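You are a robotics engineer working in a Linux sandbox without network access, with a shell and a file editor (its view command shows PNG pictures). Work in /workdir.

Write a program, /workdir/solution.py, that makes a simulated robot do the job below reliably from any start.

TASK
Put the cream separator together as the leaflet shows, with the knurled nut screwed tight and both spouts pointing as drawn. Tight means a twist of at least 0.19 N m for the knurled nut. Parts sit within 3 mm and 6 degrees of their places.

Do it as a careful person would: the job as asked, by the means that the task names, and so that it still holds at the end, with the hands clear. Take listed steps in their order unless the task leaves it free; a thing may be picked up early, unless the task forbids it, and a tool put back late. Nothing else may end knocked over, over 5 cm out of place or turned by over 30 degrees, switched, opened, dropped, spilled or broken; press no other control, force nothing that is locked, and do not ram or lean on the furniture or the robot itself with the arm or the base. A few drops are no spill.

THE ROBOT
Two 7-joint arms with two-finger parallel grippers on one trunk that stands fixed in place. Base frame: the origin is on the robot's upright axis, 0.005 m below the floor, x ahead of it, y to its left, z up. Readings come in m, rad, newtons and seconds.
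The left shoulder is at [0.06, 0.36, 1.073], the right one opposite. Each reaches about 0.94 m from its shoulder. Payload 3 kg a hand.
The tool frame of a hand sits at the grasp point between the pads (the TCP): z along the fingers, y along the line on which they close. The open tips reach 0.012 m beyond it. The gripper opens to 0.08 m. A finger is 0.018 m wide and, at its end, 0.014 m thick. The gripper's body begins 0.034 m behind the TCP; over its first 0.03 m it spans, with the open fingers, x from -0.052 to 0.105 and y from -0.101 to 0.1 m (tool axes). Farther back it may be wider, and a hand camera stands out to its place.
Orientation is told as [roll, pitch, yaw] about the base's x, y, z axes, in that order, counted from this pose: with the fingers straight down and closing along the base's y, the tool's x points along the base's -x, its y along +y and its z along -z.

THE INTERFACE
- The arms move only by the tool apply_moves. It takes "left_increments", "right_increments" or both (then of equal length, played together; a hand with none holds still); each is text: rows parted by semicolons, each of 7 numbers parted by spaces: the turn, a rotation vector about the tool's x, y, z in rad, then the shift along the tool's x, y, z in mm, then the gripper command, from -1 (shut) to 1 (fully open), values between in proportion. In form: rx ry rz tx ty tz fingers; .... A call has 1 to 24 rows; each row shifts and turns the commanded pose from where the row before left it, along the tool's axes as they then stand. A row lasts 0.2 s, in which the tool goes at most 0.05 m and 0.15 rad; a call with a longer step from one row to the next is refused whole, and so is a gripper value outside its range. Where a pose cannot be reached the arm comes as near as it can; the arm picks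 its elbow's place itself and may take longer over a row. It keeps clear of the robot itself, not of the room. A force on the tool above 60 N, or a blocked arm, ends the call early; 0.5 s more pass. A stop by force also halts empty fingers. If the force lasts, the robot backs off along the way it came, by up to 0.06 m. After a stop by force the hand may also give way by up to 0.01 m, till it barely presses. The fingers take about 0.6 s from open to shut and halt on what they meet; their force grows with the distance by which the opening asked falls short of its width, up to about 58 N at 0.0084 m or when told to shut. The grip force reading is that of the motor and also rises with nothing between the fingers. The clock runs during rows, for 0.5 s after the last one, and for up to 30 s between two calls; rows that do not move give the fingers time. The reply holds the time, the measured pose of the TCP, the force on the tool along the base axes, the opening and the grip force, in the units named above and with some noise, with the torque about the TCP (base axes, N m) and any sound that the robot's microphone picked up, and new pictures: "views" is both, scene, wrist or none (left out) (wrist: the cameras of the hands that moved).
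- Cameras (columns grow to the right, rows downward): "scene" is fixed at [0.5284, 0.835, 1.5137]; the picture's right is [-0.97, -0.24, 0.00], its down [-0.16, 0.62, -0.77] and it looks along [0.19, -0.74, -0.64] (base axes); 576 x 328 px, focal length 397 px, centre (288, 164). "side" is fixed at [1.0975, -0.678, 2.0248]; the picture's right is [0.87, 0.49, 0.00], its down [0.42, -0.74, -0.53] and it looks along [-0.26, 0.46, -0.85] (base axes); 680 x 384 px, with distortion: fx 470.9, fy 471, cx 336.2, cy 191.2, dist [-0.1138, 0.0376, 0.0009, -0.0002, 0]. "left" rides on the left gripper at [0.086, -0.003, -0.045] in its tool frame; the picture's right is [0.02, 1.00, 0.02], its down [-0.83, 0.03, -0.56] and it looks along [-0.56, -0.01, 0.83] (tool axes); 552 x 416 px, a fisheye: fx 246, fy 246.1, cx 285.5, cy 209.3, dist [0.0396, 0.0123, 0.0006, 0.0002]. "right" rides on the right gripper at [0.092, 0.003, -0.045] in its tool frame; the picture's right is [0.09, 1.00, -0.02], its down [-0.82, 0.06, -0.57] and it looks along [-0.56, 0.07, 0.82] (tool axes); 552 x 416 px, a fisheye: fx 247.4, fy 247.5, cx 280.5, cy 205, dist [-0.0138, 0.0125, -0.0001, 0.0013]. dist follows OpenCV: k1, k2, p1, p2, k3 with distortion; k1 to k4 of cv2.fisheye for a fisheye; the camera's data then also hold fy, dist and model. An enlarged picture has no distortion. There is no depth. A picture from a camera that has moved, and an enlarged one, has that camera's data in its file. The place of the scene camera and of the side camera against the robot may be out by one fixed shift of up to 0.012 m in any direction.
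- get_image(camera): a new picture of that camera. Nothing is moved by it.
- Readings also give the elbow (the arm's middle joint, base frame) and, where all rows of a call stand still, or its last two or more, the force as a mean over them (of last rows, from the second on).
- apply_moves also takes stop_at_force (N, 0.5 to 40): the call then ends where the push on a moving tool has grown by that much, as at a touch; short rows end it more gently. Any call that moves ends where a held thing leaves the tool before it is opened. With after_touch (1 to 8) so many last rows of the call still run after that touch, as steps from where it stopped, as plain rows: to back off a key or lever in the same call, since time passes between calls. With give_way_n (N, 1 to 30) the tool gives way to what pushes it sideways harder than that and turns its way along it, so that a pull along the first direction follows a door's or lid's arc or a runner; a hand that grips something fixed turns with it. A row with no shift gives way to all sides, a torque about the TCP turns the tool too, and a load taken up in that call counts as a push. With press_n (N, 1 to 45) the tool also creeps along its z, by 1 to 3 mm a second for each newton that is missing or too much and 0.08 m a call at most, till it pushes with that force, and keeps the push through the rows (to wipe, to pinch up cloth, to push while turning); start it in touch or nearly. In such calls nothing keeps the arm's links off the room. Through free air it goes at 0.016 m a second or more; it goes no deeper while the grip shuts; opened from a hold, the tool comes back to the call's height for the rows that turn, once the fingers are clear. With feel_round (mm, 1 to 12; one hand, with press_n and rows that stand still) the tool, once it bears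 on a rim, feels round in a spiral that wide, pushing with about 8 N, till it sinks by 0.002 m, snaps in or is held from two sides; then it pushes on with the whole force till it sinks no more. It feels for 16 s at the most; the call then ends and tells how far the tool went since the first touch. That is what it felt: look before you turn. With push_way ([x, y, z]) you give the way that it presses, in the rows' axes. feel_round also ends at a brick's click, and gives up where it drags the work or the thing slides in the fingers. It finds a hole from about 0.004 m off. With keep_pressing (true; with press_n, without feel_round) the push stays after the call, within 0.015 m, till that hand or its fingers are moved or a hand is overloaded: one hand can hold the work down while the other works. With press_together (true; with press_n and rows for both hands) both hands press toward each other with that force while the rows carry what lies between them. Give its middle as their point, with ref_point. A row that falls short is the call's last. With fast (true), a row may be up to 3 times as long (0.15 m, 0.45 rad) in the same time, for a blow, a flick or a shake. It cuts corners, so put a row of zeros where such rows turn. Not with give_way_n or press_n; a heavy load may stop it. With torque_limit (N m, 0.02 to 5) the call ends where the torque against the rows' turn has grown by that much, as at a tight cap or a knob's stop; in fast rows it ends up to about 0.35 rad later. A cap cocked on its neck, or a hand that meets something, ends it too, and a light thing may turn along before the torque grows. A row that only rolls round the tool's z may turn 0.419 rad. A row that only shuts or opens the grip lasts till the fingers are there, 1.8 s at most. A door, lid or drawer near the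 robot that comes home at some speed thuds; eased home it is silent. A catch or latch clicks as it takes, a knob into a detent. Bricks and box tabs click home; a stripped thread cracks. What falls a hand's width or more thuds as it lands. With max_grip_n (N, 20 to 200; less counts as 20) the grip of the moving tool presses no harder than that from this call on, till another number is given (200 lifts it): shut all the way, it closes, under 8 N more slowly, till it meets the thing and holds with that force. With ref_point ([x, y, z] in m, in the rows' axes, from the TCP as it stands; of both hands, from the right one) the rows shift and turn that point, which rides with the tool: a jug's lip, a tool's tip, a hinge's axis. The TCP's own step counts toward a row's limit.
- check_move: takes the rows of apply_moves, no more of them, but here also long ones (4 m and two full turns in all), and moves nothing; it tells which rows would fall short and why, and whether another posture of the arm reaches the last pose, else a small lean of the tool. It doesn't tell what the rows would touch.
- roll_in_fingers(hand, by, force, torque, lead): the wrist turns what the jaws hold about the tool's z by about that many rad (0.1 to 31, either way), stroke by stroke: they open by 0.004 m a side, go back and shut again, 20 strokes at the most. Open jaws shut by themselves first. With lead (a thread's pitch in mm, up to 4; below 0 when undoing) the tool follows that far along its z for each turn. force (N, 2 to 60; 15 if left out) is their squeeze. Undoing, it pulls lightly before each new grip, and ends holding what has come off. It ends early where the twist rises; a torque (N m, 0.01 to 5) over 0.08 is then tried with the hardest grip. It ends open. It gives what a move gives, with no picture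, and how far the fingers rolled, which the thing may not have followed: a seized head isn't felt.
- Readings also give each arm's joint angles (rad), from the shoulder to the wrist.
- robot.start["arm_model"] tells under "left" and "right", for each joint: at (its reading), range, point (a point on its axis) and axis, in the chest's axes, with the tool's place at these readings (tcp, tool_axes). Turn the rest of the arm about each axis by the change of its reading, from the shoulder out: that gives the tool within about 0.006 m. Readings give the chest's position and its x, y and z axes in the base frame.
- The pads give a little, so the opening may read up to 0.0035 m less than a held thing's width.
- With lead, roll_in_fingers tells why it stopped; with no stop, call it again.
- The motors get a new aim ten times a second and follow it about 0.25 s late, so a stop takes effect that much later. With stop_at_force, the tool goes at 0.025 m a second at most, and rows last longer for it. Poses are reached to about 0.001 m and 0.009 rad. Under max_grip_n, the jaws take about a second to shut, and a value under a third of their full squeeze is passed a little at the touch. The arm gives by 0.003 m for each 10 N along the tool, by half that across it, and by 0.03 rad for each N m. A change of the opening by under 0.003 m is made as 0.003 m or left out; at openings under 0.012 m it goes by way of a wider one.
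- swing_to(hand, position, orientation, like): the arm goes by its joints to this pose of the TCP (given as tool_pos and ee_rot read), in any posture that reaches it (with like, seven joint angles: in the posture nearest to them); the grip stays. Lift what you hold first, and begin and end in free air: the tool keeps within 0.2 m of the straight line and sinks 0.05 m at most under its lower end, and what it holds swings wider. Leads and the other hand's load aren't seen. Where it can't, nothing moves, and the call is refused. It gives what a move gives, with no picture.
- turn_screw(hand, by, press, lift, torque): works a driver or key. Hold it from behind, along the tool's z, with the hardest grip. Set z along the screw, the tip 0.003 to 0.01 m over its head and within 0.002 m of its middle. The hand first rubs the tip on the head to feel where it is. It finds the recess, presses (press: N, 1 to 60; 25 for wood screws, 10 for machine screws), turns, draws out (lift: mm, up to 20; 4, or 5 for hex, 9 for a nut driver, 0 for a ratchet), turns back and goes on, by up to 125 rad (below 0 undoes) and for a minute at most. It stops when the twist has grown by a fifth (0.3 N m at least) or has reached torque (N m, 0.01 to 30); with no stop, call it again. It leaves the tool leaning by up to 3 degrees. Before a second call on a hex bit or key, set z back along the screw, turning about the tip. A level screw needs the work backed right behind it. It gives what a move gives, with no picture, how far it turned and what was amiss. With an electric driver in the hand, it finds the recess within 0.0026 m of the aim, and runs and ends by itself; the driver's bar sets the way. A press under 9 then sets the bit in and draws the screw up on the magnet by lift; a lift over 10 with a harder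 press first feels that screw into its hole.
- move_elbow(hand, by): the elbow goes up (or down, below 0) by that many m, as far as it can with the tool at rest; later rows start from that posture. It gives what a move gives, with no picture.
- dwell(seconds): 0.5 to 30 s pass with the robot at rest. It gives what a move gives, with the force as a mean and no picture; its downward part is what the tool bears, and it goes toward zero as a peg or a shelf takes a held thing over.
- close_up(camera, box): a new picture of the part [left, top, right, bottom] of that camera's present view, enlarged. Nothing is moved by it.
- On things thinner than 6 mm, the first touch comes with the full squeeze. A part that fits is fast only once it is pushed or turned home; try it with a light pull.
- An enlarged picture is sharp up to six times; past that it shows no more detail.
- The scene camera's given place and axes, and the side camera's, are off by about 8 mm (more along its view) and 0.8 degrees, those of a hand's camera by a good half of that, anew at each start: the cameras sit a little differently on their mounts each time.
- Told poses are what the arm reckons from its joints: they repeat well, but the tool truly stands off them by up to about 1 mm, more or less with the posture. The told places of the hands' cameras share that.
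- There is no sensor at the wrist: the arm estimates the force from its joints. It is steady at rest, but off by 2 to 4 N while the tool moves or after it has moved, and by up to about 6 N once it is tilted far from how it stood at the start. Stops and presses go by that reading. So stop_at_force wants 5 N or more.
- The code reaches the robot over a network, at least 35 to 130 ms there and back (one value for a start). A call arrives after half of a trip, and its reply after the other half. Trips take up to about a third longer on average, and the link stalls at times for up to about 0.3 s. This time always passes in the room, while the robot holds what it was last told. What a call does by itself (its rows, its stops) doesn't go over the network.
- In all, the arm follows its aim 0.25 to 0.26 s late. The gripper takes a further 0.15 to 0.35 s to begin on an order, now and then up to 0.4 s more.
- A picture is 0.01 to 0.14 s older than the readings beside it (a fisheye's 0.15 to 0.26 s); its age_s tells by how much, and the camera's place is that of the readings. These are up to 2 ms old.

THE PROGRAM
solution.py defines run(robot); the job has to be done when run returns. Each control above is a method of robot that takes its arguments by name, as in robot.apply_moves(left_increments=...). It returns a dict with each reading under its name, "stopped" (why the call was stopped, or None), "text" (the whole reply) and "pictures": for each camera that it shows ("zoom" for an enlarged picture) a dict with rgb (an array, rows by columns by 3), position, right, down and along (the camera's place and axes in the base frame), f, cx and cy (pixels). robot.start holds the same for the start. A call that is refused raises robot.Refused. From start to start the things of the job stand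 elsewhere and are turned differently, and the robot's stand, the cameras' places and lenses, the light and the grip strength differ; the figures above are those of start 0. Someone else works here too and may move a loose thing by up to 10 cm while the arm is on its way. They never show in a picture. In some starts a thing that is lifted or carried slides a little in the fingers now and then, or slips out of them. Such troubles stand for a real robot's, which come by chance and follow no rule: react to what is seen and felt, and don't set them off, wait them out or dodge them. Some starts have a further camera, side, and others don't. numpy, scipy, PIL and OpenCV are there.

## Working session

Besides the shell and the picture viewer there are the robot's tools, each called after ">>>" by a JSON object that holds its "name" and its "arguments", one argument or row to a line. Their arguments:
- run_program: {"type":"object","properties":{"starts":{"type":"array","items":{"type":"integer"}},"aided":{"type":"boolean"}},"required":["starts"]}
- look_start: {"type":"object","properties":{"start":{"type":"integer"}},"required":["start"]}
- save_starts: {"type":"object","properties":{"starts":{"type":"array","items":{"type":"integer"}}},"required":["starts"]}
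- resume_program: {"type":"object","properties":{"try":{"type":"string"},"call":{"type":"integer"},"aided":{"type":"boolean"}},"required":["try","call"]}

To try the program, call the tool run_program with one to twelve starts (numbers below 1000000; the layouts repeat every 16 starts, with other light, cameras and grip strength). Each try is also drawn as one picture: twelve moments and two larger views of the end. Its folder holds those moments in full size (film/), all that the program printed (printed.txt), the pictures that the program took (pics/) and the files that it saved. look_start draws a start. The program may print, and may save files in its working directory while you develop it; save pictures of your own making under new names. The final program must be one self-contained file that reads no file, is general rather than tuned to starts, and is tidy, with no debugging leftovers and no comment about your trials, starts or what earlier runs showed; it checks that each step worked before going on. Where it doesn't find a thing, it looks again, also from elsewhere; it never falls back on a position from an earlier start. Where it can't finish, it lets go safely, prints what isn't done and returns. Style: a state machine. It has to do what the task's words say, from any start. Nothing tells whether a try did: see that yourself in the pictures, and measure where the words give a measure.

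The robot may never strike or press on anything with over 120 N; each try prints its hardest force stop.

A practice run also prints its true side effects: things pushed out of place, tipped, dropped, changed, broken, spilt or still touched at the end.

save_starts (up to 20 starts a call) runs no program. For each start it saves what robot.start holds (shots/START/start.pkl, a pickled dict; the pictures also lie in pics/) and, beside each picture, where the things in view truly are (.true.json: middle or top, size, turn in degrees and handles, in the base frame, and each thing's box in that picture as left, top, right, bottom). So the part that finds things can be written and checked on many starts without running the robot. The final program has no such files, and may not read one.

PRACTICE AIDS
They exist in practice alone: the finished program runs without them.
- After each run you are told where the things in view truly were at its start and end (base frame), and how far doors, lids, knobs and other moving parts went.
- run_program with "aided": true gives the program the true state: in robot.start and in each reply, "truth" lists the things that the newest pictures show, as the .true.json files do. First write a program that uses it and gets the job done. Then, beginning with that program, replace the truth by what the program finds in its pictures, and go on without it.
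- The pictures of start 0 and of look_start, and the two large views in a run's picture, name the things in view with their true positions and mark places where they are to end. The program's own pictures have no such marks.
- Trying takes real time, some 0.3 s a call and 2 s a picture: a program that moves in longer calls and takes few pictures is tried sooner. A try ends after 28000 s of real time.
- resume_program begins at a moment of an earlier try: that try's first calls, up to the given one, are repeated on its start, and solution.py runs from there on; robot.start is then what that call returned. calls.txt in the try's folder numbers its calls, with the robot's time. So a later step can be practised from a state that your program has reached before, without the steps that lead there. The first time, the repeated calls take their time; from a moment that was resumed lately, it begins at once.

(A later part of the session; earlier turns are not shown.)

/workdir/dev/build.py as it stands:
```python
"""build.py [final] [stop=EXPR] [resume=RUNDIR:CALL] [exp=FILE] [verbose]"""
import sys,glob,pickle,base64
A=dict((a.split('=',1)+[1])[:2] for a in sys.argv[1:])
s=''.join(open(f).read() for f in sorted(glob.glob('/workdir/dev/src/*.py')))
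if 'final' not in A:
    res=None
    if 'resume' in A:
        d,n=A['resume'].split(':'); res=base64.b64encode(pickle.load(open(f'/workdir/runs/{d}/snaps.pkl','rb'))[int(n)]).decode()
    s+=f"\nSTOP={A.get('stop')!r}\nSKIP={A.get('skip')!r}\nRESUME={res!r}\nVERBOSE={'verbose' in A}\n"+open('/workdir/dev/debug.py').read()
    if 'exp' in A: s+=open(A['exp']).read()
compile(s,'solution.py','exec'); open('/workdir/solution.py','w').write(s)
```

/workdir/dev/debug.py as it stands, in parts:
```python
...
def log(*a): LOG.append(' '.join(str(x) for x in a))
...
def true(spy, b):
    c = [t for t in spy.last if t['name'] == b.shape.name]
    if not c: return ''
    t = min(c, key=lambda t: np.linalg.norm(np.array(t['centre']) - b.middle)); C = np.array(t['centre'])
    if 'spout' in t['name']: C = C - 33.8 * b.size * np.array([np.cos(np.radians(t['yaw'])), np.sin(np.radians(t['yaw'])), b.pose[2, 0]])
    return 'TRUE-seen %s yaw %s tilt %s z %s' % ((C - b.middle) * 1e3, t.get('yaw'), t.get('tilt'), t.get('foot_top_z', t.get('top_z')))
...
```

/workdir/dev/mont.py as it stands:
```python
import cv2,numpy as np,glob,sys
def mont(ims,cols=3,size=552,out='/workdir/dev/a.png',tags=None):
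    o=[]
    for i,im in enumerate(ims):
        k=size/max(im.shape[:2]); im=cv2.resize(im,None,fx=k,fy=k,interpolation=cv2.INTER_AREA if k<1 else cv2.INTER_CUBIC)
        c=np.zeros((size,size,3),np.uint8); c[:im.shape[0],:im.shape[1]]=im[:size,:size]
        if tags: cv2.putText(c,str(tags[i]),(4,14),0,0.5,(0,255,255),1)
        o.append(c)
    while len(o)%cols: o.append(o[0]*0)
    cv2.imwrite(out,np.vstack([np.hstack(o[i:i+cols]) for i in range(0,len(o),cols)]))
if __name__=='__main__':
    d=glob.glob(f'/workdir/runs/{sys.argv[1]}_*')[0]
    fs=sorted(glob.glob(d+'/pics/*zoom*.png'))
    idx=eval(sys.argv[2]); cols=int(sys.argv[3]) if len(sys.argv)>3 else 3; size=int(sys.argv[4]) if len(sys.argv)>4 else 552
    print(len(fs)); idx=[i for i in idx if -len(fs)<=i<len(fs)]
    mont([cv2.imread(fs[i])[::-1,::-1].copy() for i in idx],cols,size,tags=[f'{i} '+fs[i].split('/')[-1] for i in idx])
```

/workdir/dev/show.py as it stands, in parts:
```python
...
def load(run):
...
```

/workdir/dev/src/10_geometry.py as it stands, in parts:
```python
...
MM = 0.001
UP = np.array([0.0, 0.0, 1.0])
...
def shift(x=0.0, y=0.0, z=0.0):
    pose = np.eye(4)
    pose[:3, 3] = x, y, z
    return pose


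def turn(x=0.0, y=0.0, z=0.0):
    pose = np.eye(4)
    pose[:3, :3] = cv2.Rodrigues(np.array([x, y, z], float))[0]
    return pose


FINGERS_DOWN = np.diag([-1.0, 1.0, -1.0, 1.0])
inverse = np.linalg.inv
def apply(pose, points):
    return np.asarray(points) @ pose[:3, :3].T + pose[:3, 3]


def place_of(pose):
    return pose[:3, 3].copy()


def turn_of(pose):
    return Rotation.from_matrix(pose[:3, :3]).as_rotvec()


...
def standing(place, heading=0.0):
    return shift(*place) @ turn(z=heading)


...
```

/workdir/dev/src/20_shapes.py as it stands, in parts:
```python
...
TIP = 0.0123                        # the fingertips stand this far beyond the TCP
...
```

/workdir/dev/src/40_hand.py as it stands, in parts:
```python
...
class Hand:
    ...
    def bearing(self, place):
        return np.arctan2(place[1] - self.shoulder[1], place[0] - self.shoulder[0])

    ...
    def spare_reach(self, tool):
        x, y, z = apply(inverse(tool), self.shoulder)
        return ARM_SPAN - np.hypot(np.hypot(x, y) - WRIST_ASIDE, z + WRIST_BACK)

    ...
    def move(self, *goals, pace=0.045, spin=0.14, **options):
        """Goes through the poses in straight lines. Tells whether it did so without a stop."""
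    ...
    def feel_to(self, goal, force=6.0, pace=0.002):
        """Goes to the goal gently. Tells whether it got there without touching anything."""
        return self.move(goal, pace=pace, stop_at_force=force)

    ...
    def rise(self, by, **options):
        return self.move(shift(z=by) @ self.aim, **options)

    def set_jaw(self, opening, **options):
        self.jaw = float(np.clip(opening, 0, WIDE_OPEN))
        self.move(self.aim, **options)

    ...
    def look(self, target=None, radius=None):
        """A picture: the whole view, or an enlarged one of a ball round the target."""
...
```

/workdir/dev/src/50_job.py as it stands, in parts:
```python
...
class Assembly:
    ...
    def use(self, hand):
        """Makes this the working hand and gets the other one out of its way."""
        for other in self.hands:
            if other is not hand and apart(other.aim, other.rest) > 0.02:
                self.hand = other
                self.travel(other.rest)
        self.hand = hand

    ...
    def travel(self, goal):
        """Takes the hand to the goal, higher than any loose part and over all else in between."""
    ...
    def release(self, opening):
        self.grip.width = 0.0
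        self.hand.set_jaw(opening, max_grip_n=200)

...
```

```bash
cd /workdir/dev && grep -v '   #' /workdir/runs/025*/log.txt | cut -c1-170
```

```text
BOWL ([0.751, -0.285, 0.783], 0, -137.0)
ROW pos2 0 (0.0173, 18.6)
ROW pos2 0.1 (0.0175, 18.9)
ROW pos2 0.2 (0.018, 19.0)
ROW pos2 0.3 (0.0183, 19.6)
ROW pos2 0.4 (0.0184, 18.5)
BOWL ([0.752, -0.285, 0.783], 0, -137.0)
ROW max20 0 (0.0171, 19.1)
ROW max20 0.1 (0.0175, 19.3)
ROW max20 0.2 (0.0175, 19.0)
ROW max20 0.3 (0.0175, 19.0)
ROW max20 0.4 (0.0175, 19.1)
BOWL ([0.754, -0.287, 0.783], 0, -153.0)
ROW two40 0 (0.0175, 38.1)
ROW two40 0.1 (0.0175, 38.3)
ROW two40 0.2 (0.0175, 37.9)
ROW two40 0.3 (0.0175, 38.1)
ROW two40 0.4 (0.0175, 38.0)
BOWL ([0.757, -0.291, 0.783], 0, -153.0)
ROW max40 0 (0.0173, 37.9)
ROW max40 0.1 (0.0173, 38.2)
ROW max40 0.2 (0.018, 38.0)
ROW max40 0.3 (0.0183, 38.0)
ROW max40 0.4 (0.0184, 38.4)
BOWL ([0.752, -0.284, 0.783], 0, -137.0)
ROW full 0 (0.0171, 37.6)
ROW full 0.1 (0.0177, 37.6)
ROW full 0.2 (0.0181, 38.3)
ROW full 0.3 (0.0184, 37.9)
ROW full 0.4 (0.0184, 38.4)
BOWL ([0.752, -0.284, 0.783], 0, -136.0)
BOWL ([0.752, -0.284, 0.783], 0, -136.0)
ERR start [-0.91, -0.66, -0.51] [4.2, -1.5, -3.1]
ERR still [-0.81, -0.56, -0.31] [4.2, -1.5, -3.1]
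ERR still [-0.81, -0.56, -0.21] [4.2, -1.5, -3.1]
ERR still10 [-0.81, -0.56, -0.21] [4.2, -1.5, -3.1]
ERR ax0 0.3 [-1.11, -0.56, -0.21] [4.2, -1.5, -3.1]
ERR ax0 0.6 [-0.51, -0.46, -0.41] [4.2, -1.5, -3.1]
ERR ax0 0.9 [-0.81, -0.46, -0.31] [4.2, -1.5, -3.1]
ERR ax0 1.2 [-1.01, -0.46, -0.31] [4.2, -1.5, -3.1]
ERR ax0 0.9 [-0.81, -0.56, -0.41] [4.2, -1.5, -3.1]
ERR ax0 0.6 [-0.41, -0.46, -0.31] [4.2, -1.5, -3.1]
ERR ax0 0.3 [-0.21, -0.46, -0.41] [4.2, -1.5, -3.1]
ERR ax0 0.0 [-0.91, -0.66, -0.01] [4.2, -1.5, -3.1]
ERR ax0 -0.3 [-0.61, -0.56, -0.21] [4.2, -1.5, -3.1]
ERR ax0 -0.6 [-0.31, -0.56, -0.21] [4.2, -1.5, -3.1]
ERR ax0 -0.9 [-1.11, 0.24, -0.21] [4.2, -1.5, -3.1]
ERR ax0 0.0 [-0.81, -0.56, -0.31] [4.2, -1.5, -3.1]
ERR ax1 0.3 [-0.81, -0.76, -0.11] [4.2, -1.5, -3.1]
ERR ax1 0.6 [-0.91, -0.16, -0.21] [4.2, -1.5, -3.1]
ERR ax1 0.9 [-0.91, -0.56, -0.21] [4.2, -1.5, -3.1]
ERR ax1 1.2 [-0.91, -0.86, -0.21] [4.2, -1.5, -3.1]
ERR ax1 0.9 [-0.91, -0.56, -0.21] [4.2, -1.5, -3.1]
ERR ax1 0.6 [-0.91, -0.26, -0.21] [4.2, -1.5, -3.1]
ERR ax1 0.3 [-0.91, 0.04, -0.21] [4.2, -1.5, -3.1]
ERR ax1 0.0 [-0.91, -0.56, -0.31] [4.2, -1.5, -3.1]
ERR ax1 -0.3 [-0.91, -0.16, -0.31] [4.2, -1.5, -3.1]
ERR ax1 -0.6 [-0.91, 0.14, -0.31] [4.2, -1.5, -3.1]
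ERR ax1 -0.9 [-0.91, 0.44, -0.31] [4.2, -1.5, -3.1]
ERR ax1 0.0 [-0.91, -0.46, -0.31] [4.2, -1.5, -3.1]
ERR z -4 [-0.51, -0.46, 0.19] [4.2, -1.5, -3.1]
ERR z -8 [-0.61, -0.46, 0.09] [4.2, -1.5, -3.1]
ERR z -12 [-0.71, -0.56, -0.41] [4.2, -1.5, -3.1]
ERR z -20 [-0.51, -0.66, -0.41] [4.2, -1.5, -3.1]
ERR up [-0.71, -0.56, -0.71] [4.2, -1.5, -3.1]
ERR side [-1.11, -0.06, -0.61] [2.8, -0.0, -3.1]
ERR back [-0.31, 0.24, 0.49] [4.2, -1.5, -3.1]
ERR z -4 [-0.71, -0.16, -0.51] [4.2, -1.5, -3.1]
ERR z -8 [-0.41, 0.04, 0.09] [4.2, -1.5, -3.1]
ERR z -12 [-0.51, -0.16, -0.11] [4.2, -1.5, -3.1]
ERR z -20 [-0.31, -0.06, -0.61] [4.2, -1.5, -3.1]
ERR up [-0.81, -0.16, -0.51] [4.2, -1.5, -3.1]
ERR side [-1.41, -0.76, -0.71] [2.8, -0.0, -3.1]
ERR back [-0.81, 0.54, 0.19] [4.2, -1.5, -3.1]
```

```bash
cd /workdir/dev && sed -n 17,75p /workdir/runs/025*/log.txt | tr -s ' ' | cut -c1-260 | grep -v ROW; cat > /tmp/m.py <<'EOF'
import glob,cv2,sys
sys.path.insert(0,'/workdir/dev')
from mont import mont
fs=sorted(glob.glob('/workdir/runs/025*/pics/*.png'))[-7:-1]
mont([cv2.imread(f)[::-1,::-1] for f in fs],3,420,tags=[f[-14:] for f in fs])
EOF
python3 /tmp/m.py
```

```text
BOWL ([0.752, -0.285, 0.783], 0, -137.0)
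 #90 {'max_grip_n': 20} [ 751. -287.4 802.3] F [-0.9, 1.7, -0.9] Tz -0.01 o 0.0171 19.1 
 #91 {'max_grip_n': 200} [ 751. -287.4 802.3] F [-0.9, 1.8, -0.8] Tz -0.01 o 0.034 0.1 
 #93 {'max_grip_n': 20} [ 750.9 -287.4 802.1] F [-1.1, 1.6, 0.5] Tz -0.16 o 0.0175 19.3 
 #94 {'max_grip_n': 200} [ 750.9 -287.4 802.1] F [-1.3, 1.6, 0.3] Tz -0.11 o 0.0347 0.0 
 #96 {'max_grip_n': 20} [ 750.8 -287.5 802.2] F [-0.8, 1.1, 0.2] Tz -0.04 o 0.0175 19.0 
 #97 {'max_grip_n': 200} [ 750.8 -287.5 802.2] F [-0.6, 1.1, 0.1] Tz -0.03 o 0.0345 0.1 
 #99 {'max_grip_n': 20} [ 750.9 -287.4 802.3] F [-1.9, 1.3, 0.2] Tz 0.11 o 0.0175 19.0 
 #100 {'max_grip_n': 200} [ 750.8 -287.4 802.2] F [-2.0, 1.0, 0.4] Tz 0.1 o 0.0345 0.0 
 #102 {'max_grip_n': 20} [ 750.7 -287.1 802.3] F [-0.2, 0.6, -0.3] Tz -0.09 o 0.0175 19.1 
 #103 {'max_grip_n': 200} [ 750.8 -287.1 802.2] F [0.0, 0.5, 0.2] Tz -0.05 o 0.0343 0.1 stopped in row 1 (right hand): the force on the tool passed its limit at 60 N (the readings are from after the stop); the commanded pose is now the measured one
BOWL ([0.754, -0.287, 0.783], 0, -153.0)
 #106 {'max_grip_n': 40} [ 750.4 -287.2 802.2] F [-0.2, 2.7, -0.8] Tz 0.01 o 0.0175 0.0 
 #107 {'max_grip_n': 40} [ 750.4 -287.3 802.2] F [0.1, 2.6, -0.8] Tz 0.03 o 0.0175 38.1 
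 #108 {'max_grip_n': 200} [ 750.4 -287.2 802.1] F [-0.3, 2.6, -1.0] Tz 0.02 o 0.0345 0.1 
 #110 {'max_grip_n': 40} [ 750.8 -287.2 802.2] F [-0.7, 0.5, -1.8] Tz -0.09 o 0.0175 0.9 
 #111 {'max_grip_n': 40} [ 750.8 -287.2 802.2] F [-0.6, 0.3, -1.6] Tz -0.08 o 0.0175 38.3 
 #112 {'max_grip_n': 200} [ 750.8 -287.2 802.1] F [-1.2, 0.4, -2.0] Tz -0.08 o 0.0345 0.1 
 #114 {'max_grip_n': 40} [ 750.4 -287.3 802.3] F [-0.7, -0.4, -2.3] Tz -0.2 o 0.0175 0.6 
 #115 {'max_grip_n': 40} [ 750.5 -287.3 802.2] F [-0.8, -0.5, -2.2] Tz -0.21 o 0.0175 37.9 
 #116 {'max_grip_n': 200} [ 750.4 -287.3 802.1] F [-0.9, -0.5, -2.7] Tz -0.2 o 0.0345 0.1 
 #118 {'max_grip_n': 40} [ 750.7 -287.3 802.4] F [-0.7, 0.9, -0.4] Tz -0.16 o 0.0175 0.0 
 #119 {'max_grip_n': 40} [ 750.7 -287.3 802.3] F [-0.6, 0.8, -0.5] Tz -0.15 o 0.0175 38.1 
 #120 {'max_grip_n': 200} [ 750.7 -287.3 802.3] F [-0.5, 0.9, -0.5] Tz -0.15 o 0.0345 0.0 
 #122 {'max_grip_n': 40} [ 750.8 -287.4 802.3] F [-0.8, 0.8, -0.2] Tz -0.18 o 0.0175 0.3 
 #123 {'max_grip_n': 40} [ 750.7 -287.4 802.3] F [-0.8, 0.6, -0.1] Tz -0.18 o 0.0175 38.0 
 #124 {'max_grip_n': 200} [ 750.8 -287.3 802.3] F [-0.6, 1.0, -1.6] Tz -0.15 o 0.0345 0.1 
BOWL ([0.757, -0.291, 0.783], 0, -153.0)
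 #127 {'max_grip_n': 40} [ 750.9 -286.4 801.8] F [-1.0, 2.1, 0.5] Tz -0.07 o 0.0173 37.9 
 #128 {'max_grip_n': 200} [ 750.8 -286.4 802. ] F [-0.3, 2.5, -0.6] Tz -0.07 o 0.0343 0.1 
 #130 {'max_grip_n': 40} [ 750.7 -286.6 801.9] F [-1.7, 2.5, 0.2] Tz -0.16 o 0.0173 38.2 
 #131 {'max_grip_n': 200} [ 750.6 -286.6 801.8] F [-2.5, 2.3, 1.2] Tz -0.13 o 0.0343 0.1 
 #133 {'max_grip_n': 40} [ 750.9 -287.1 803. ] F [-2.1, 0.1, 1.3] Tz -0.13 o 0.018 38.0 
 #134 {'max_grip_n': 200} [ 750.9 -287. 802.9] F [-2.2, 0.4, 1.2] Tz -0.12 o 0.034 0.1 
 #136 {'max_grip_n': 40} [ 750.9 -287.2 802.9] F [-1.4, 0.5, 1.5] Tz -0.06 o 0.0183 38.0 
 #137 {'max_grip_n': 200} [ 750.9 -287.2 802.9] F [-1.4, 0.5, 1.2] Tz -0.07 o 0.0343 0.1 
 #139 {'max_grip_n': 40} [ 750.9 -287.3 802.7] F [-1.0, 1.8, 0.0] Tz -0.02 o 0.0184 38.4 
 #140 {'max_grip_n': 200} [ 750.9 -287.3 802.6] F [-1.1, 1.8, 0.0] Tz -0.02 o 0.0345 0.1 
BOWL ([0.752, -0.284, 0.783], 0, -137.0)
 #143 {'max_grip_n': 200} [ 750.6 -287.3 802.6] F [0.5, 2.5, -0.1] Tz -0.16 o 0.0171 37.6 
 #144 {'max_grip_n': 200} [ 750.6 -287.3 802.5] F [0.6, 2.3, -0.2] Tz -0.16 o 0.034 0.2 
 #146 {'max_grip_n': 200} [ 751.1 -286.9 802.5] F [0.7, 2.2, -1.4] Tz -0.25 o 0.0177 37.6 
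 #147 {'max_grip_n': 200} [ 751. -286.9 802.5] F [0.6, 2.3, -1.5] Tz -0.25 o 0.0347 0.0 
```

View /workdir/dev/a.png

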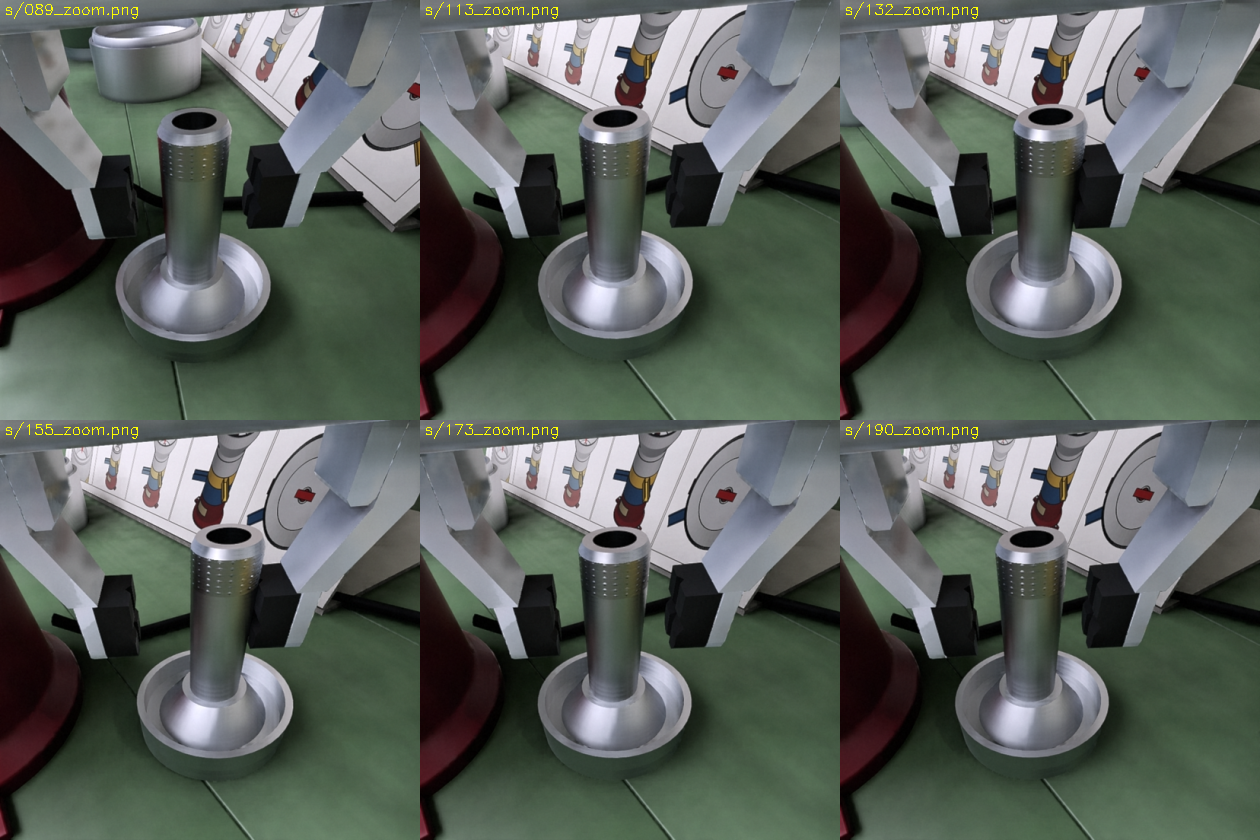

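```bash
cd /workdir/dev && cat > x4.py <<'EOF'
def experiment(job, spy):
    hand=job.hand
    def bowl():
        hand.look(place_of(job.goal)+UP*0.1,0.06)
        t=[t for t in spy.last if t['name']=='bowl bottom']
        log('BOWL',t and (t[0]['centre'],t[0]['tilt'],t[0]['yaw']))
    before=hand.pose
    job.release(0.0305); bowl()
    log('drag',place_of(inverse(before)@hand.pose)*1e3)
    log(hand.reply['text'][-600:])
    hand.move(hand.aim); log('still',place_of(inverse(before)@hand.pose)*1e3)
    hand.aim=hand.pose
    for k in range(2):
        hand.feel_to(before,30,0.001); log('pull',place_of(inverse(before)@hand.pose)*1e3); bowl()
    for a in (0.15,-0.15,0.3,-0.3,0):
        hand.move(before@turn(z=a),spin=0.04,torque_limit=1.0); log('twist',a,place_of(inverse(before)@hand.pose)*1e3,turn_of(inverse(before)@hand.pose)*1e3); bowl()
EOF
python3 build.py resume=023_start5:101 exp=x4.py 'skip=(RING,DISC,TOP_DISC)'
```

```text
(no output)
```

>>> {"name": "resume_program", "arguments": {
  "try": "023_start5",
  "call": 101,
  "aided": true
}}

```text
start 5: the program ran to its end; ended at 183 s after 17 calls; force stops 0; side effects: sep bowl is still touched; picture: runs/026_start5/film.png
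truly, at the start (base frame, m): bowl bottom middle [0.751, -0.285, 0.783], turned -137.0 degrees; rubber ring middle [0.551, -0.433, 0.768]; cone disc middle [0.496, -0.358, 0.774], turned -102.0 degrees; cone disc middle [0.489, -0.427, 0.774], turned -109.0 degrees; cone disc middle [0.482, -0.496, 0.774], turned -102.0 degrees; cone disc middle [0.475, -0.565, 0.774], turned 77.0 degrees; top disc middle [0.562, -0.364, 0.78], turned -168.0 degrees; bowl hood middle [0.592, -0.056, 0.772], turned -100.0 degrees; milk spout middle [0.66, 0.17, 0.773], turned -125.0 degrees; cream spout middle [0.781, -0.479, 0.766], turned 54.0 degrees; float chamber middle [0.844, 0.001, 0.77], turned -124.0 degrees; float middle [0.695, -0.008, 0.763], turned -90.0 degrees; milk tank middle [0.843, 0.18, 0.785], turned -91.0 degrees; tap plug middle [0.568, -0.562, 0.796], turned 147.0 degrees; knurled nut middle [0.54, -0.514, 0.764], turned -92.0 degrees; drying board middle [0.519, -0.465, 0.766], turned -96.0 degrees
truly, at the end (base frame, m): bowl bottom middle [0.679, -0.191, 0.852], turned -160.0 degrees; rubber ring middle [0.551, -0.433, 0.768]; cone disc middle [0.496, -0.358, 0.774], turned -102.0 degrees; cone disc middle [0.489, -0.427, 0.774], turned -109.0 degrees; cone disc middle [0.482, -0.496, 0.774], turned -102.0 degrees; cone disc middle [0.475, -0.565, 0.774], turned 77.0 degrees; top disc middle [0.562, -0.364, 0.78], turned -168.0 degrees; bowl hood middle [0.592, -0.056, 0.772], turned -100.0 degrees; milk spout middle [0.66, 0.17, 0.773], turned -125.0 degrees; cream spout middle [0.781, -0.479, 0.766], turned 54.0 degrees; float chamber middle [0.844, 0.001, 0.77], turned -124.0 degrees; float middle [0.695, -0.008, 0.763], turned -90.0 degrees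; milk tank middle [0.843, 0.18, 0.785], turned -91.0 degrees; tap plug middle [0.568, -0.562, 0.796], turned 147.0 degrees; knurled nut middle [0.54, -0.514, 0.764], turned -92.0 degrees; leaflet middle [0.996, -0.111, 0.877], turned -103.0 degrees
done 6, real 30 s
```

```bash
cd /workdir/dev && cut -c1-250 /workdir/runs/026*/log.txt | tr -s ' '
```

```text
 #102 {'max_grip_n': 200} [ 682.8 -196.6 868.3] F [5.6, -3.1, -3.4] Tz -0.15 o 0.0297 0.1 
BOWL ([0.679, -0.191, 0.85], 2, -161.0)
drag [ 0.7 -4.3 0.9]
, -0.26, 2.323, -0.136, 1.347, -0.298]
left_elbow: [-0.035, 0.372, 1.385]
right_tool_pos: [0.6828, -0.1966, 0.8683]
right_ee_rot: [0.016, -0.014, 0.755]
right_wrist_force: [5.6, -3.1, -3.4]
right_mean force: [3.21, -1.59, -2.34]
right_torque: [-0.28, -0.38, -0.15]
right_opening: 0.0297
right_grip_force: 0.1
right_joint angles: [0.023, 0.557, 0.25, 1.852, -0.164, 0.749, -0.401]
right_elbow: [0.2951, -0.334, 1.299]
right joints allow a turn about the tool's z of: [3.142, -3.665]
chest position: [0.0002, -0.0002, 1.073]
chest axes: [[1.0, 0.0, -0.0003], [0.0, 1.0, 0.0002], [0.0003, -0.0002, 1.0]]
still [ 0.7 -4.3 0.8]
 #105 {'stop_at_force': 30} [ 682.5 -196. 868.6] F [11.9, -7.8, -5.4] Tz -0.37 o 0.0286 0.2 
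pull [ 0.5 -3.7 0.6]
BOWL ([0.679, -0.191, 0.85], 2, -161.0)
 #107 {'stop_at_force': 30} [ 682.4 -196. 868.7] F [11.9, -7.8, -5.4] Tz -0.38 o 0.0288 0.0 
pull [ 0.6 -3.6 0.5]
BOWL ([0.679, -0.191, 0.85], 2, -161.0)
 #109 {'torque_limit': 1.0} [ 682.2 -195.7 868.8] F [10.8, -8.4, -3.9] Tz 0.27 o 0.0288 0.1 
twist 0.15 [ 0.5 -3.3 0.4] [ 3.7 8.6 134.2]
BOWL ([0.679, -0.19, 0.85], 3, -168.0)
 #111 {'torque_limit': 1.0} [ 685.4 -197.3 868.7] F [3.2, 1.4, -2.5] Tz -0.16 o 0.0303 0.1 stopped in row 8 (right hand): the torque grew by the amount asked; the commanded pose is now the measured one
twist -0.15 [-0.7 -6.6 0.5] [ -4.4 12.6 -76.8]
BOWL ([0.68, -0.191, 0.85], 0, -156.0)
 #113 {'torque_limit': 1.0} [ 683.6 -198.5 869.2] F [3.1, -1.3, -1.3] Tz 0.08 o 0.0304 0.0 stopped in row 10 (right hand): the torque grew by the amount asked; the commanded pose is now the measured one
twist 0.3 [ 1.4 -6.3 -0. ] [ -0.7 6.2 237.2]
BOWL ([0.68, -0.191, 0.851], 0, -174.0)
 #115 {'torque_limit': 1.0} [ 685. -197.5 870.3] F [1.0, 0.9, -0.9] Tz -0.27 o 0.0304 0.0 stopped in row 10 (right hand): the torque grew by the amount asked; the commanded pose is now the measured one
twist -0.3 [-0.3 -6.5 -1.1] [ -2.5 10.5 -73.8]
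BOWL ([0.68, -0.191, 0.852], 0, -156.0)
 #117 {'torque_limit': 1.0} [ 682.8 -196.4 870. ] F [7.4, -4.8, -1.1] Tz -0.25 o 0.0295 0.1 
twist 0 [ 0.5 -4.2 -0.8] [ 2. -1. -1.]
BOWL ([0.679, -0.191, 0.852], 2, -160.0)
```

```bash
cd /workdir/dev && cat > x4.py <<'EOF'
def experiment(job, spy):
    T={t['name']:t for t in spy.truth}; s=T['drying board']['size'][0]/.3*MM; job.size=s; job.table=T['drying board']['foot_top_z'][0]
    job.fixtures=[[0.7,0,1,job.table+0.1]]
    C=np.array(T['bowl bottom']['centre']); hand=min(job.hands,key=lambda h:np.linalg.norm(h.shoulder-C)); job.use(hand)
    rng=np.random.default_rng(int(C[0]*1e4))
    others=np.array([[*t['centre'][:2],max(t['size'][:2])/2,t['foot_top_z'][1]] for t in spy.truth if t['name'] in('milk tank','tap plug')])
    def tool(C,yaw,lean): return standing((C[0],C[1],job.table+44*s),yaw)@shift(z=TIP*np.cos(lean)+0.008*abs(np.sin(lean)))@turn(y=-lean)@FINGERS_DOWN
    y0=hand.bearing(C); op=20*s+0.016; hand.jaw=op
    log('reach',hand.spare_reach(tool(C,y0,0)))
    job.travel(shift(z=0.06)@tool(C,y0,0)); hand.move(tool(C,y0,0),pace=0.01)
    def bowl():
        hand.look(C,0.03)
        t=[t for t in spy.last if t['name']=='bowl bottom'][0]
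        return np.array(t['centre']),t['yaw']
    stuck=False; yaw=y0; lean=0; by=0
    for k in range(60):
        if not stuck:
            yaw=y0+rng.uniform(-0.4,0.4); lean=rng.choice([0,0.3]); hand.move(tool(C,yaw,lean)@shift(rng.uniform(-.5,.5)*MM))
        mode=rng.choice(['pos','full'])
        if mode=='pos': hand.set_jaw(20*s+0.001); hand.set_jaw(20*s-0.004)
        else: hand.set_jaw(0)
        o=hand.opening
        hand.set_jaw(op); st=hand.reply['stopped']
        C2,by2=bowl(); off=apply(inverse(hand.pose),C2)
        was=stuck; stuck=abs(off[1])>0.003
        log('ROW',mode,lean,'rel %.0f %.0f'%((np.degrees(yaw)-by)%45,(np.degrees(yaw)-by2)%45),'o %.1f'%(o/s),'off %.1f'%(off[1]*1e3),'WAS' if was else '','STUCK' if stuck else '','STOP' if st else '')
        by=by2
        if not stuck: C=C2
    hand.rise(0.1,pace=0.015)
EOF
python3 build.py exp=x4.py; python3 - <<'EOF'
import json,glob,numpy as np
for n in range(16):
    T={}
    for f in glob.glob(f'/workdir/shots/{n}/pics/*.true.json')+glob.glob(f'/workdir/shots/{n}/*.true.json'):
        j=json.load(open(f))
        for t in (j if isinstance(j,list) else j.get('things',[])): T[t['name']]=t
    print(n,round(T['drying board']['size'][0]/.3,3),T['bowl bottom']['centre'])
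EOF
```

```text
0 0.997 [0.596, 0.047, 0.782]
1 1.05 [0.602, 0.013, 0.787]
2 1.073 [0.832, -0.001, 0.786]
3 0.953 [0.808, -0.12, 0.783]
4 0.953 [0.802, -0.149, 0.766]
5 0.923 [0.751, -0.285, 0.783]
6 0.923 [0.847, -0.061, 0.783]
7 0.983 [0.856, -0.279, 0.773]
8 1.08 [0.854, -0.154, 0.78]
9 0.983 [0.849, -0.038, 0.774]
10 1.063 [0.914, -0.177, 0.773]
11 1.057 [0.583, 0.009, 0.788]
12 0.953 [0.851, -0.15, 0.784]
13 1.007 [0.832, -0.195, 0.784]
14 1.003 [0.584, -0.136, 0.772]
15 1.03 [0.834, -0.003, 0.784]
```

>>> {"name": "run_program", "arguments": {
  "starts": [0,1,3,5,14],
  "aided": true
}}

```text
start 0: the program ran to its end; ended at 281 s after 279 calls; force stops 0; side effects: none; picture: runs/027_start0/film.png
truly, at the start (base frame, m): bowl bottom middle [0.596, 0.047, 0.782], turned -91.0 degrees; rubber ring middle [0.678, -0.29, 0.766]; cone disc middle [0.615, -0.208, 0.772], turned -163.0 degrees; cone disc middle [0.607, -0.282, 0.772], turned -16.0 degrees; cone disc middle [0.599, -0.357, 0.772], turned -140.0 degrees; cone disc middle [0.591, -0.431, 0.772], turned -45.0 degrees; top disc middle [0.686, -0.216, 0.778], turned -99.0 degrees; bowl hood middle [0.84, -0.152, 0.77], turned -92.0 degrees; milk spout middle [0.634, 0.315, 0.771], turned -94.0 degrees; cream spout middle [0.887, -0.294, 0.763], turned 75.0 degrees; float chamber middle [0.856, 0.061, 0.768], turned -142.0 degrees; float middle [0.578, 0.174, 0.76], turned -109.0 degrees; milk tank middle [0.849, 0.412, 0.784], turned -86.0 degrees; tap plug middle [0.648, -0.453, 0.796], turned -130.0 degrees; knurled nut middle [0.677, -0.378, 0.761], turned 103.0 degrees; drying board middle [0.639, -0.323, 0.763], turned -96.0 degrees
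truly, at the end (base frame, m): bowl bottom middle [0.593, 0.041, 0.782], turned -76.0 degrees; rubber ring middle [0.678, -0.29, 0.766]; cone disc middle [0.615, -0.208, 0.772], turned -163.0 degrees; cone disc middle [0.607, -0.282, 0.772], turned -16.0 degrees; cone disc middle [0.599, -0.357, 0.772], turned -140.0 degrees; cone disc middle [0.591, -0.431, 0.772], turned -45.0 degrees; top disc middle [0.686, -0.216, 0.778], turned -99.0 degrees; bowl hood middle [0.84, -0.152, 0.77], turned -92.0 degrees; milk spout middle [0.634, 0.315, 0.771], turned -94.0 degrees; cream spout middle [0.887, -0.294, 0.763], turned 75.0 degrees; float chamber middle [0.856, 0.061, 0.768], turned -142.0 degrees; float middle [0.578, 0.174, 0.76], turned -109.0 degrees; milk tank middle [0.849, 0.412, 0.784], turned -86.0 degrees; tap plug middle [0.648, -0.453, 0.796], turned -130.0 degrees; knurled nut middle [0.677, -0.378, 0.761], turned 103.0 degrees; drying board middle [0.639, -0.323, 0.763], turned -96.0 degrees
done 0, real 270 s

start 1: the program ran to its end; ended at 308 s after 277 calls; force stops 0; side effects: none; picture: runs/027_start1/film.png
truly, at the start (base frame, m): bowl bottom middle [0.602, 0.013, 0.787], turned -122.0 degrees; rubber ring middle [0.695, -0.195, 0.77]; cone disc middle [0.608, -0.133, 0.777], turned 74.0 degrees; cone disc middle [0.622, -0.211, 0.777], turned -114.0 degrees; cone disc middle [0.636, -0.288, 0.777], turned -59.0 degrees; cone disc middle [0.65, -0.366, 0.777], turned 59.0 degrees; top disc middle [0.682, -0.12, 0.783], turned -108.0 degrees; bowl hood middle [0.892, -0.082, 0.775], turned -118.0 degrees; milk spout middle [0.838, 0.407, 0.776], turned -124.0 degrees; cream spout middle [0.884, -0.233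, 0.767], turned 90.0 degrees; float chamber middle [0.851, 0.121, 0.772], turned -118.0 degrees; float middle [0.613, 0.094, 0.764], turned -50.0 degrees; milk tank middle [0.653, 0.322, 0.789], turned -128.0 degrees; tap plug middle [0.724, -0.352, 0.802], turned 161.0 degrees; knurled nut middle [0.691, -0.289, 0.765], turned 69.0 degrees; drying board middle [0.666, -0.243, 0.768], turned -80.0 degrees
truly, at the end (base frame, m): bowl bottom middle [0.643, 0.081, 0.787], turned -120.0 degrees; rubber ring middle [0.695, -0.195, 0.77]; cone disc middle [0.608, -0.133, 0.777], turned 74.0 degrees; cone disc middle [0.622, -0.211, 0.777], turned -114.0 degrees; cone disc middle [0.636, -0.288, 0.777], turned -59.0 degrees; cone disc middle [0.65, -0.366, 0.777], turned 59.0 degrees; top disc middle [0.682, -0.12, 0.783], turned -108.0 degrees; bowl hood middle [0.892, -0.082, 0.775], turned -118.0 degrees; milk spout middle [0.838, 0.407, 0.776], turned -124.0 degrees; cream spout middle [0.884, -0.233, 0.767], turned 90.0 degrees; float chamber middle [0.851, 0.121, 0.772], turned -118.0 degrees; float middle [0.611, 0.134, 0.764], turned -23.0 degrees; milk tank middle [0.653, 0.322, 0.789], turned -128.0 degrees; tap plug middle [0.724, -0.352, 0.802], turned 161.0 degrees; knurled nut middle [0.691, -0.289, 0.765], turned 69.0 degrees; drying board middle [0.666, -0.243, 0.768], turned -80.0 degrees
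done 0, real 287 s

start 3: the program ran to its end; ended at 234 s after 212 calls; force stops 0; side effects: sep bowl is still touched; picture: runs/027_start3/film.png
truly, at the start (base frame, m): bowl bottom middle [0.808, -0.12, 0.783], turned -103.0 degrees; rubber ring middle [0.656, -0.249, 0.768]; cone disc middle [0.596, -0.171, 0.773], turned 55.0 degrees; cone disc middle [0.587, -0.242, 0.773], turned -154.0 degrees; cone disc middle [0.577, -0.313, 0.773], turned -177.0 degrees; cone disc middle [0.567, -0.384, 0.773], turned 41.0 degrees; top disc middle [0.664, -0.18, 0.78], turned -149.0 degrees; bowl hood middle [0.677, 0.063, 0.771], turned -52.0 degrees; milk spout middle [0.624, 0.255, 0.772], turned -74.0 degrees; cream spout middle [0.818, -0.274, 0.765], turned 73.0 degrees; float chamber middle [0.804, 0.166, 0.77], turned -70.0 degrees; float middle [0.583, 0.092, 0.762], turned -98.0 degrees; milk tank middle [0.82, 0.363, 0.785], turned -99.0 degrees; tap plug middle [0.649, -0.378, 0.796], turned -48.0 degrees; knurled nut middle [0.666, -0.307, 0.763], turned -131.0 degrees; drying board middle [0.616, -0.282, 0.765], turned -98.0 degrees
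truly, at the end (base frame, m): bowl bottom middle [0.809, -0.128, 0.883], turned -103.0 degrees; rubber ring middle [0.656, -0.249, 0.768]; cone disc middle [0.596, -0.171, 0.773], turned 55.0 degrees; cone disc middle [0.587, -0.242, 0.773], turned -154.0 degrees; cone disc middle [0.577, -0.313, 0.773], turned -177.0 degrees; cone disc middle [0.567, -0.384, 0.773], turned 41.0 degrees; top disc middle [0.664, -0.18, 0.78], turned -149.0 degrees; bowl hood middle [0.677, 0.063, 0.771], turned -52.0 degrees; milk spout middle [0.624, 0.255, 0.772], turned -74.0 degrees; cream spout middle [0.818, -0.274, 0.765], turned 73.0 degrees; float chamber middle [0.804, 0.166, 0.77], turned -70.0 degrees; float middle [0.583, 0.092, 0.762], turned -98.0 degrees; milk tank middle [0.82, 0.363, 0.785], turned -99.0 degrees; tap plug middle [0.649, -0.378, 0.796], turned -48.0 degrees; knurled nut middle [0.666, -0.307, 0.763], turned -131.0 degrees; drying board middle [0.616, -0.282, 0.765], turned -98.0 degrees
done 0, real 325 s

start 5: the program ran to its end; ended at 286 s after 267 calls; force stops 0; side effects: none; picture: runs/027_start5/film.png
truly, at the start (base frame, m): bowl bottom middle [0.751, -0.285, 0.783], turned -137.0 degrees; rubber ring middle [0.551, -0.433, 0.768]; cone disc middle [0.496, -0.358, 0.774], turned -102.0 degrees; cone disc middle [0.489, -0.427, 0.774], turned -109.0 degrees; cone disc middle [0.482, -0.496, 0.774], turned -102.0 degrees; cone disc middle [0.475, -0.565, 0.774], turned 77.0 degrees; top disc middle [0.562, -0.364, 0.78], turned -168.0 degrees; bowl hood middle [0.592, -0.056, 0.772], turned -100.0 degrees; milk spout middle [0.66, 0.17, 0.773], turned -125.0 degrees; cream spout middle [0.781, -0.479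, 0.766], turned 54.0 degrees; float chamber middle [0.844, 0.001, 0.77], turned -124.0 degrees; float middle [0.695, -0.008, 0.763], turned -90.0 degrees; milk tank middle [0.843, 0.18, 0.785], turned -91.0 degrees; tap plug middle [0.568, -0.562, 0.796], turned 147.0 degrees; knurled nut middle [0.54, -0.514, 0.764], turned -92.0 degrees; drying board middle [0.519, -0.465, 0.766], turned -96.0 degrees
truly, at the end (base frame, m): bowl bottom middle [0.751, -0.254, 0.783], turned -128.0 degrees; rubber ring middle [0.551, -0.433, 0.768]; cone disc middle [0.496, -0.358, 0.774], turned -102.0 degrees; cone disc middle [0.489, -0.427, 0.774], turned -109.0 degrees; cone disc middle [0.482, -0.496, 0.774], turned -102.0 degrees; cone disc middle [0.475, -0.565, 0.774], turned 77.0 degrees; top disc middle [0.562, -0.364, 0.78], turned -168.0 degrees; bowl hood middle [0.592, -0.056, 0.772], turned -100.0 degrees; milk spout middle [0.66, 0.17, 0.773], turned -125.0 degrees; cream spout middle [0.781, -0.479, 0.766], turned 54.0 degrees; float chamber middle [0.844, 0.001, 0.77], turned -124.0 degrees; float middle [0.695, -0.008, 0.763], turned -90.0 degrees; milk tank middle [0.843, 0.18, 0.785], turned -91.0 degrees; tap plug middle [0.568, -0.562, 0.796], turned 147.0 degrees; knurled nut middle [0.54, -0.514, 0.764], turned -92.0 degrees; leaflet middle [0.996, -0.111, 0.877], turned -103.0 degrees
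done 0, real 275 s

start 14: the program ran to its end; ended at 280 s after 277 calls; force stops 0; side effects: none; picture: runs/027_start14/film.png
truly, at the start (base frame, m): bowl bottom middle [0.584, -0.136, 0.772], turned -142.0 degrees; rubber ring middle [0.621, -0.382, 0.755]; cone disc middle [0.563, -0.295, 0.762], turned -126.0 degrees; cone disc middle [0.551, -0.369, 0.762], turned 32.0 degrees; cone disc middle [0.54, -0.444, 0.762], turned -80.0 degrees; cone disc middle [0.528, -0.518, 0.762], turned 141.0 degrees; top disc middle [0.635, -0.306, 0.769], turned 31.0 degrees; bowl hood middle [0.8, -0.329, 0.76], turned -111.0 degrees; milk spout middle [0.645, 0.164, 0.761], turned -100.0 degrees; cream spout middle [0.806, -0.485, 0.753], turned 110.0 degrees; float chamber middle [0.808, 0.004, 0.758], turned -70.0 degrees; float middle [0.603, 0.002, 0.75], turned -121.0 degrees; milk tank middle [0.837, 0.159, 0.774], turned -124.0 degrees; tap plug middle [0.599, -0.529, 0.786], turned -161.0 degrees; knurled nut middle [0.62, -0.448, 0.751], turned -67.0 degrees; drying board middle [0.581, -0.412, 0.753], turned -99.0 degrees
truly, at the end (base frame, m): bowl bottom middle [0.579, -0.126, 0.772], turned -139.0 degrees; rubber ring middle [0.621, -0.382, 0.755]; cone disc middle [0.563, -0.295, 0.762], turned -126.0 degrees; cone disc middle [0.551, -0.369, 0.762], turned 32.0 degrees; cone disc middle [0.54, -0.444, 0.762], turned -80.0 degrees; cone disc middle [0.528, -0.518, 0.762], turned 141.0 degrees; top disc middle [0.635, -0.306, 0.769], turned 31.0 degrees; bowl hood middle [0.8, -0.329, 0.76], turned -111.0 degrees; milk spout middle [0.645, 0.164, 0.761], turned -100.0 degrees; cream spout middle [0.806, -0.485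, 0.753], turned 110.0 degrees; float chamber middle [0.808, 0.004, 0.758], turned -70.0 degrees; float middle [0.603, 0.002, 0.75], turned -121.0 degrees; milk tank middle [0.837, 0.159, 0.774], turned -124.0 degrees; tap plug middle [0.599, -0.529, 0.786], turned -161.0 degrees; knurled nut middle [0.62, -0.448, 0.751], turned -67.0 degrees; drying board middle [0.581, -0.412, 0.753], turned -99.0 degrees
done 0, real 269 s
```

```bash
cd /workdir/runs; for d in 027*; do echo $d $(grep -c ROW $d/log.txt) $(grep reach $d/log.txt|head -1); grep -E 'STUCK|WAS|STOP|Error' $d/log.txt | head -14; done; grep -h ROW 027_start0/log.txt | awk '{print $3,$6,$8}' | sort -n -k1,1 -k2,2 | tr '\n' ';'
```

```text
027_start0 60 reach 0.17748020135211418
027_start1 60 reach 0.1553332389589155
027_start14 60 reach 0.22650482995805965
027_start3 60 reach 0.013533023586678294
ROW full 0.0 rel 5 18 o 18.9 off 8.1  STUCK 
ROW full 0.0 rel 18 18 o 19.0 off 8.1 WAS STUCK 
ROW full 0.0 rel 18 18 o 19.0 off 8.1 WAS STUCK 
ROW full 0.0 rel 18 18 o 18.6 off -7.8 WAS STUCK 
ROW full 0.0 rel 18 18 o 18.7 off -7.8 WAS STUCK 
ROW full 0.0 rel 18 18 o 18.7 off -7.7 WAS STUCK 
ROW full 0.0 rel 18 18 o 18.7 off -7.8 WAS STUCK 
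ROW pos 0.0 rel 18 18 o 18.8 off -7.8 WAS STUCK 
ROW pos 0.0 rel 18 18 o 18.8 off -7.9 WAS STUCK 
ROW pos 0.0 rel 18 18 o 18.8 off -8.1 WAS STUCK 
ROW full 0.0 rel 18 18 o 18.7 off -8.3 WAS STUCK 
ROW full 0.0 rel 18 18 o 18.7 off -8.3 WAS STUCK 
ROW full 0.0 rel 18 18 o 18.7 off -8.3 WAS STUCK 
ROW full 0.0 rel 18 18 o 18.7 off -7.5 WAS STUCK 
027_start5 60 reach 0.10347084499876846
0.0 1 20.0;0.0 1 20.0;0.0 9 19.9;0.0 10 19.7;0.0 10 19.7;0.0 10 19.9;0.0 12 19.6;0.0 12 19.6;0.0 14 19.5;0.0 15 19.3;0.0 16 19.3;0.0 22 18.6;0.0 22 18.6;0.0 22 18.6;0.0 23 18.6;0.0 25 18.7;0.0 25 18.8;0.0 25 18.8;0.0 25 19.0;0.0 31 19.5;0.0 32 19.5;0.0 34 19.7;0.0 36 19.9;0.0 37 19.9;0.0 37 19.9;0.0 38 19.9;0.0 39 19.9;0.0 43 20.0;0.3 3 20.0;0.3 3 20.0;0.3 4 20.0;0.3 6 19.9;0.3 7 19.9;0.3 11 19.6;0.3 14 19.5;0.3 22 18.6;0.3 23 18.6;0.3 23 18.6;0.3 23 18.6;0.3 23 18.6;0.3 23 18.6;0.3 23 18.6;0.3 26 19.0;0.3 26 19.0;0.3 30 19.3;0.3 31 19.3;0.3 32 19.5;0.3 33 19.6;0.3 33 19.6;0.3 35 19.7;0.3 35 19.7;0.3 35 19.9;0.3 36 19.9;0.3 38 19.9;0.3 38 19.9;0.3 38 19.9;0.3 41 20.0;0.3 42 20.0;0.3 43 20.0;0.3 45 20.0;
```

```bash
cd /workdir/dev && grep -n ROW /workdir/runs/027_start3/log.txt | grep -m1 STUCK; grep -c STUCK /workdir/runs/027_start3/log.txt; grep -n close_up /workdir/runs/027_start3/calls.txt | head -3; cat > x4.py <<'EOF'
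def experiment(job, spy):
    hand=job.hand
    def bowl(tag):
        hand.look(place_of(job.goal)+UP*0.1,0.06)
        t=[t for t in spy.last if t['name']=='bowl bottom']
        log('BOWL',tag,t and (t[0]['centre'],t[0]['tilt'],t[0]['yaw']),place_of(inverse(before)@hand.pose)*1e3,turn_of(inverse(before)@hand.pose)*1e3)
    before=hand.pose
    job.release(0.0305); bowl('open'); a=hand.aim
    hand.feel_to(shift(z=-0.01)@a,30); bowl('down')
    hand.feel_to(a,30); bowl('up')
    for p in (0.15,-0.15,0):
        hand.move(a@turn(y=p),spin=0.03,torque_limit=1.5); bowl('pitch%.2f'%p)
    for x in (6,-6,0):
        hand.feel_to(a@shift(x*MM),25); bowl('x%d'%x)
    hand.feel_to(a@shift(y=0.012),35); bowl('pull')
EOF
python3 build.py resume=023_start5:101 exp=x4.py 'skip=(RING,DISC,TOP_DISC)'
```

```text
3:ROW full 0.0 rel 5 18 o 18.9 off 8.1  STUCK 
60
7:7 14.9 s close_up
10:10 18.0 s close_up
13:13 21.0 s close_up
```

>>> {"name": "resume_program", "arguments": {
  "try": "023_start5",
  "call": 101,
  "aided": true
}}

```text
start 5: the program ran to its end; ended at 184 s after 20 calls; force stops 0; side effects: sep bowl is still touched; picture: runs/028_start5/film.png
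truly, at the start (base frame, m): bowl bottom middle [0.751, -0.285, 0.783], turned -137.0 degrees; rubber ring middle [0.551, -0.433, 0.768]; cone disc middle [0.496, -0.358, 0.774], turned -102.0 degrees; cone disc middle [0.489, -0.427, 0.774], turned -109.0 degrees; cone disc middle [0.482, -0.496, 0.774], turned -102.0 degrees; cone disc middle [0.475, -0.565, 0.774], turned 77.0 degrees; top disc middle [0.562, -0.364, 0.78], turned -168.0 degrees; bowl hood middle [0.592, -0.056, 0.772], turned -100.0 degrees; milk spout middle [0.66, 0.17, 0.773], turned -125.0 degrees; cream spout middle [0.781, -0.479, 0.766], turned 54.0 degrees; float chamber middle [0.844, 0.001, 0.77], turned -124.0 degrees; float middle [0.695, -0.008, 0.763], turned -90.0 degrees; milk tank middle [0.843, 0.18, 0.785], turned -91.0 degrees; tap plug middle [0.568, -0.562, 0.796], turned 147.0 degrees; knurled nut middle [0.54, -0.514, 0.764], turned -92.0 degrees; drying board middle [0.519, -0.465, 0.766], turned -96.0 degrees
truly, at the end (base frame, m): bowl bottom middle [0.678, -0.191, 0.85], turned -163.0 degrees; rubber ring middle [0.551, -0.433, 0.768]; cone disc middle [0.496, -0.358, 0.774], turned -102.0 degrees; cone disc middle [0.489, -0.427, 0.774], turned -109.0 degrees; cone disc middle [0.482, -0.496, 0.774], turned -102.0 degrees; cone disc middle [0.475, -0.565, 0.774], turned 77.0 degrees; top disc middle [0.562, -0.364, 0.78], turned -168.0 degrees; bowl hood middle [0.592, -0.056, 0.772], turned -100.0 degrees; milk spout middle [0.66, 0.17, 0.773], turned -125.0 degrees; cream spout middle [0.781, -0.479, 0.766], turned 54.0 degrees; float chamber middle [0.844, 0.001, 0.77], turned -124.0 degrees; float middle [0.695, -0.008, 0.763], turned -90.0 degrees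; milk tank middle [0.843, 0.18, 0.785], turned -91.0 degrees; tap plug middle [0.568, -0.562, 0.796], turned 147.0 degrees; knurled nut middle [0.54, -0.514, 0.764], turned -92.0 degrees; leaflet middle [0.996, -0.111, 0.877], turned -103.0 degrees
done 6, real 32 s
```

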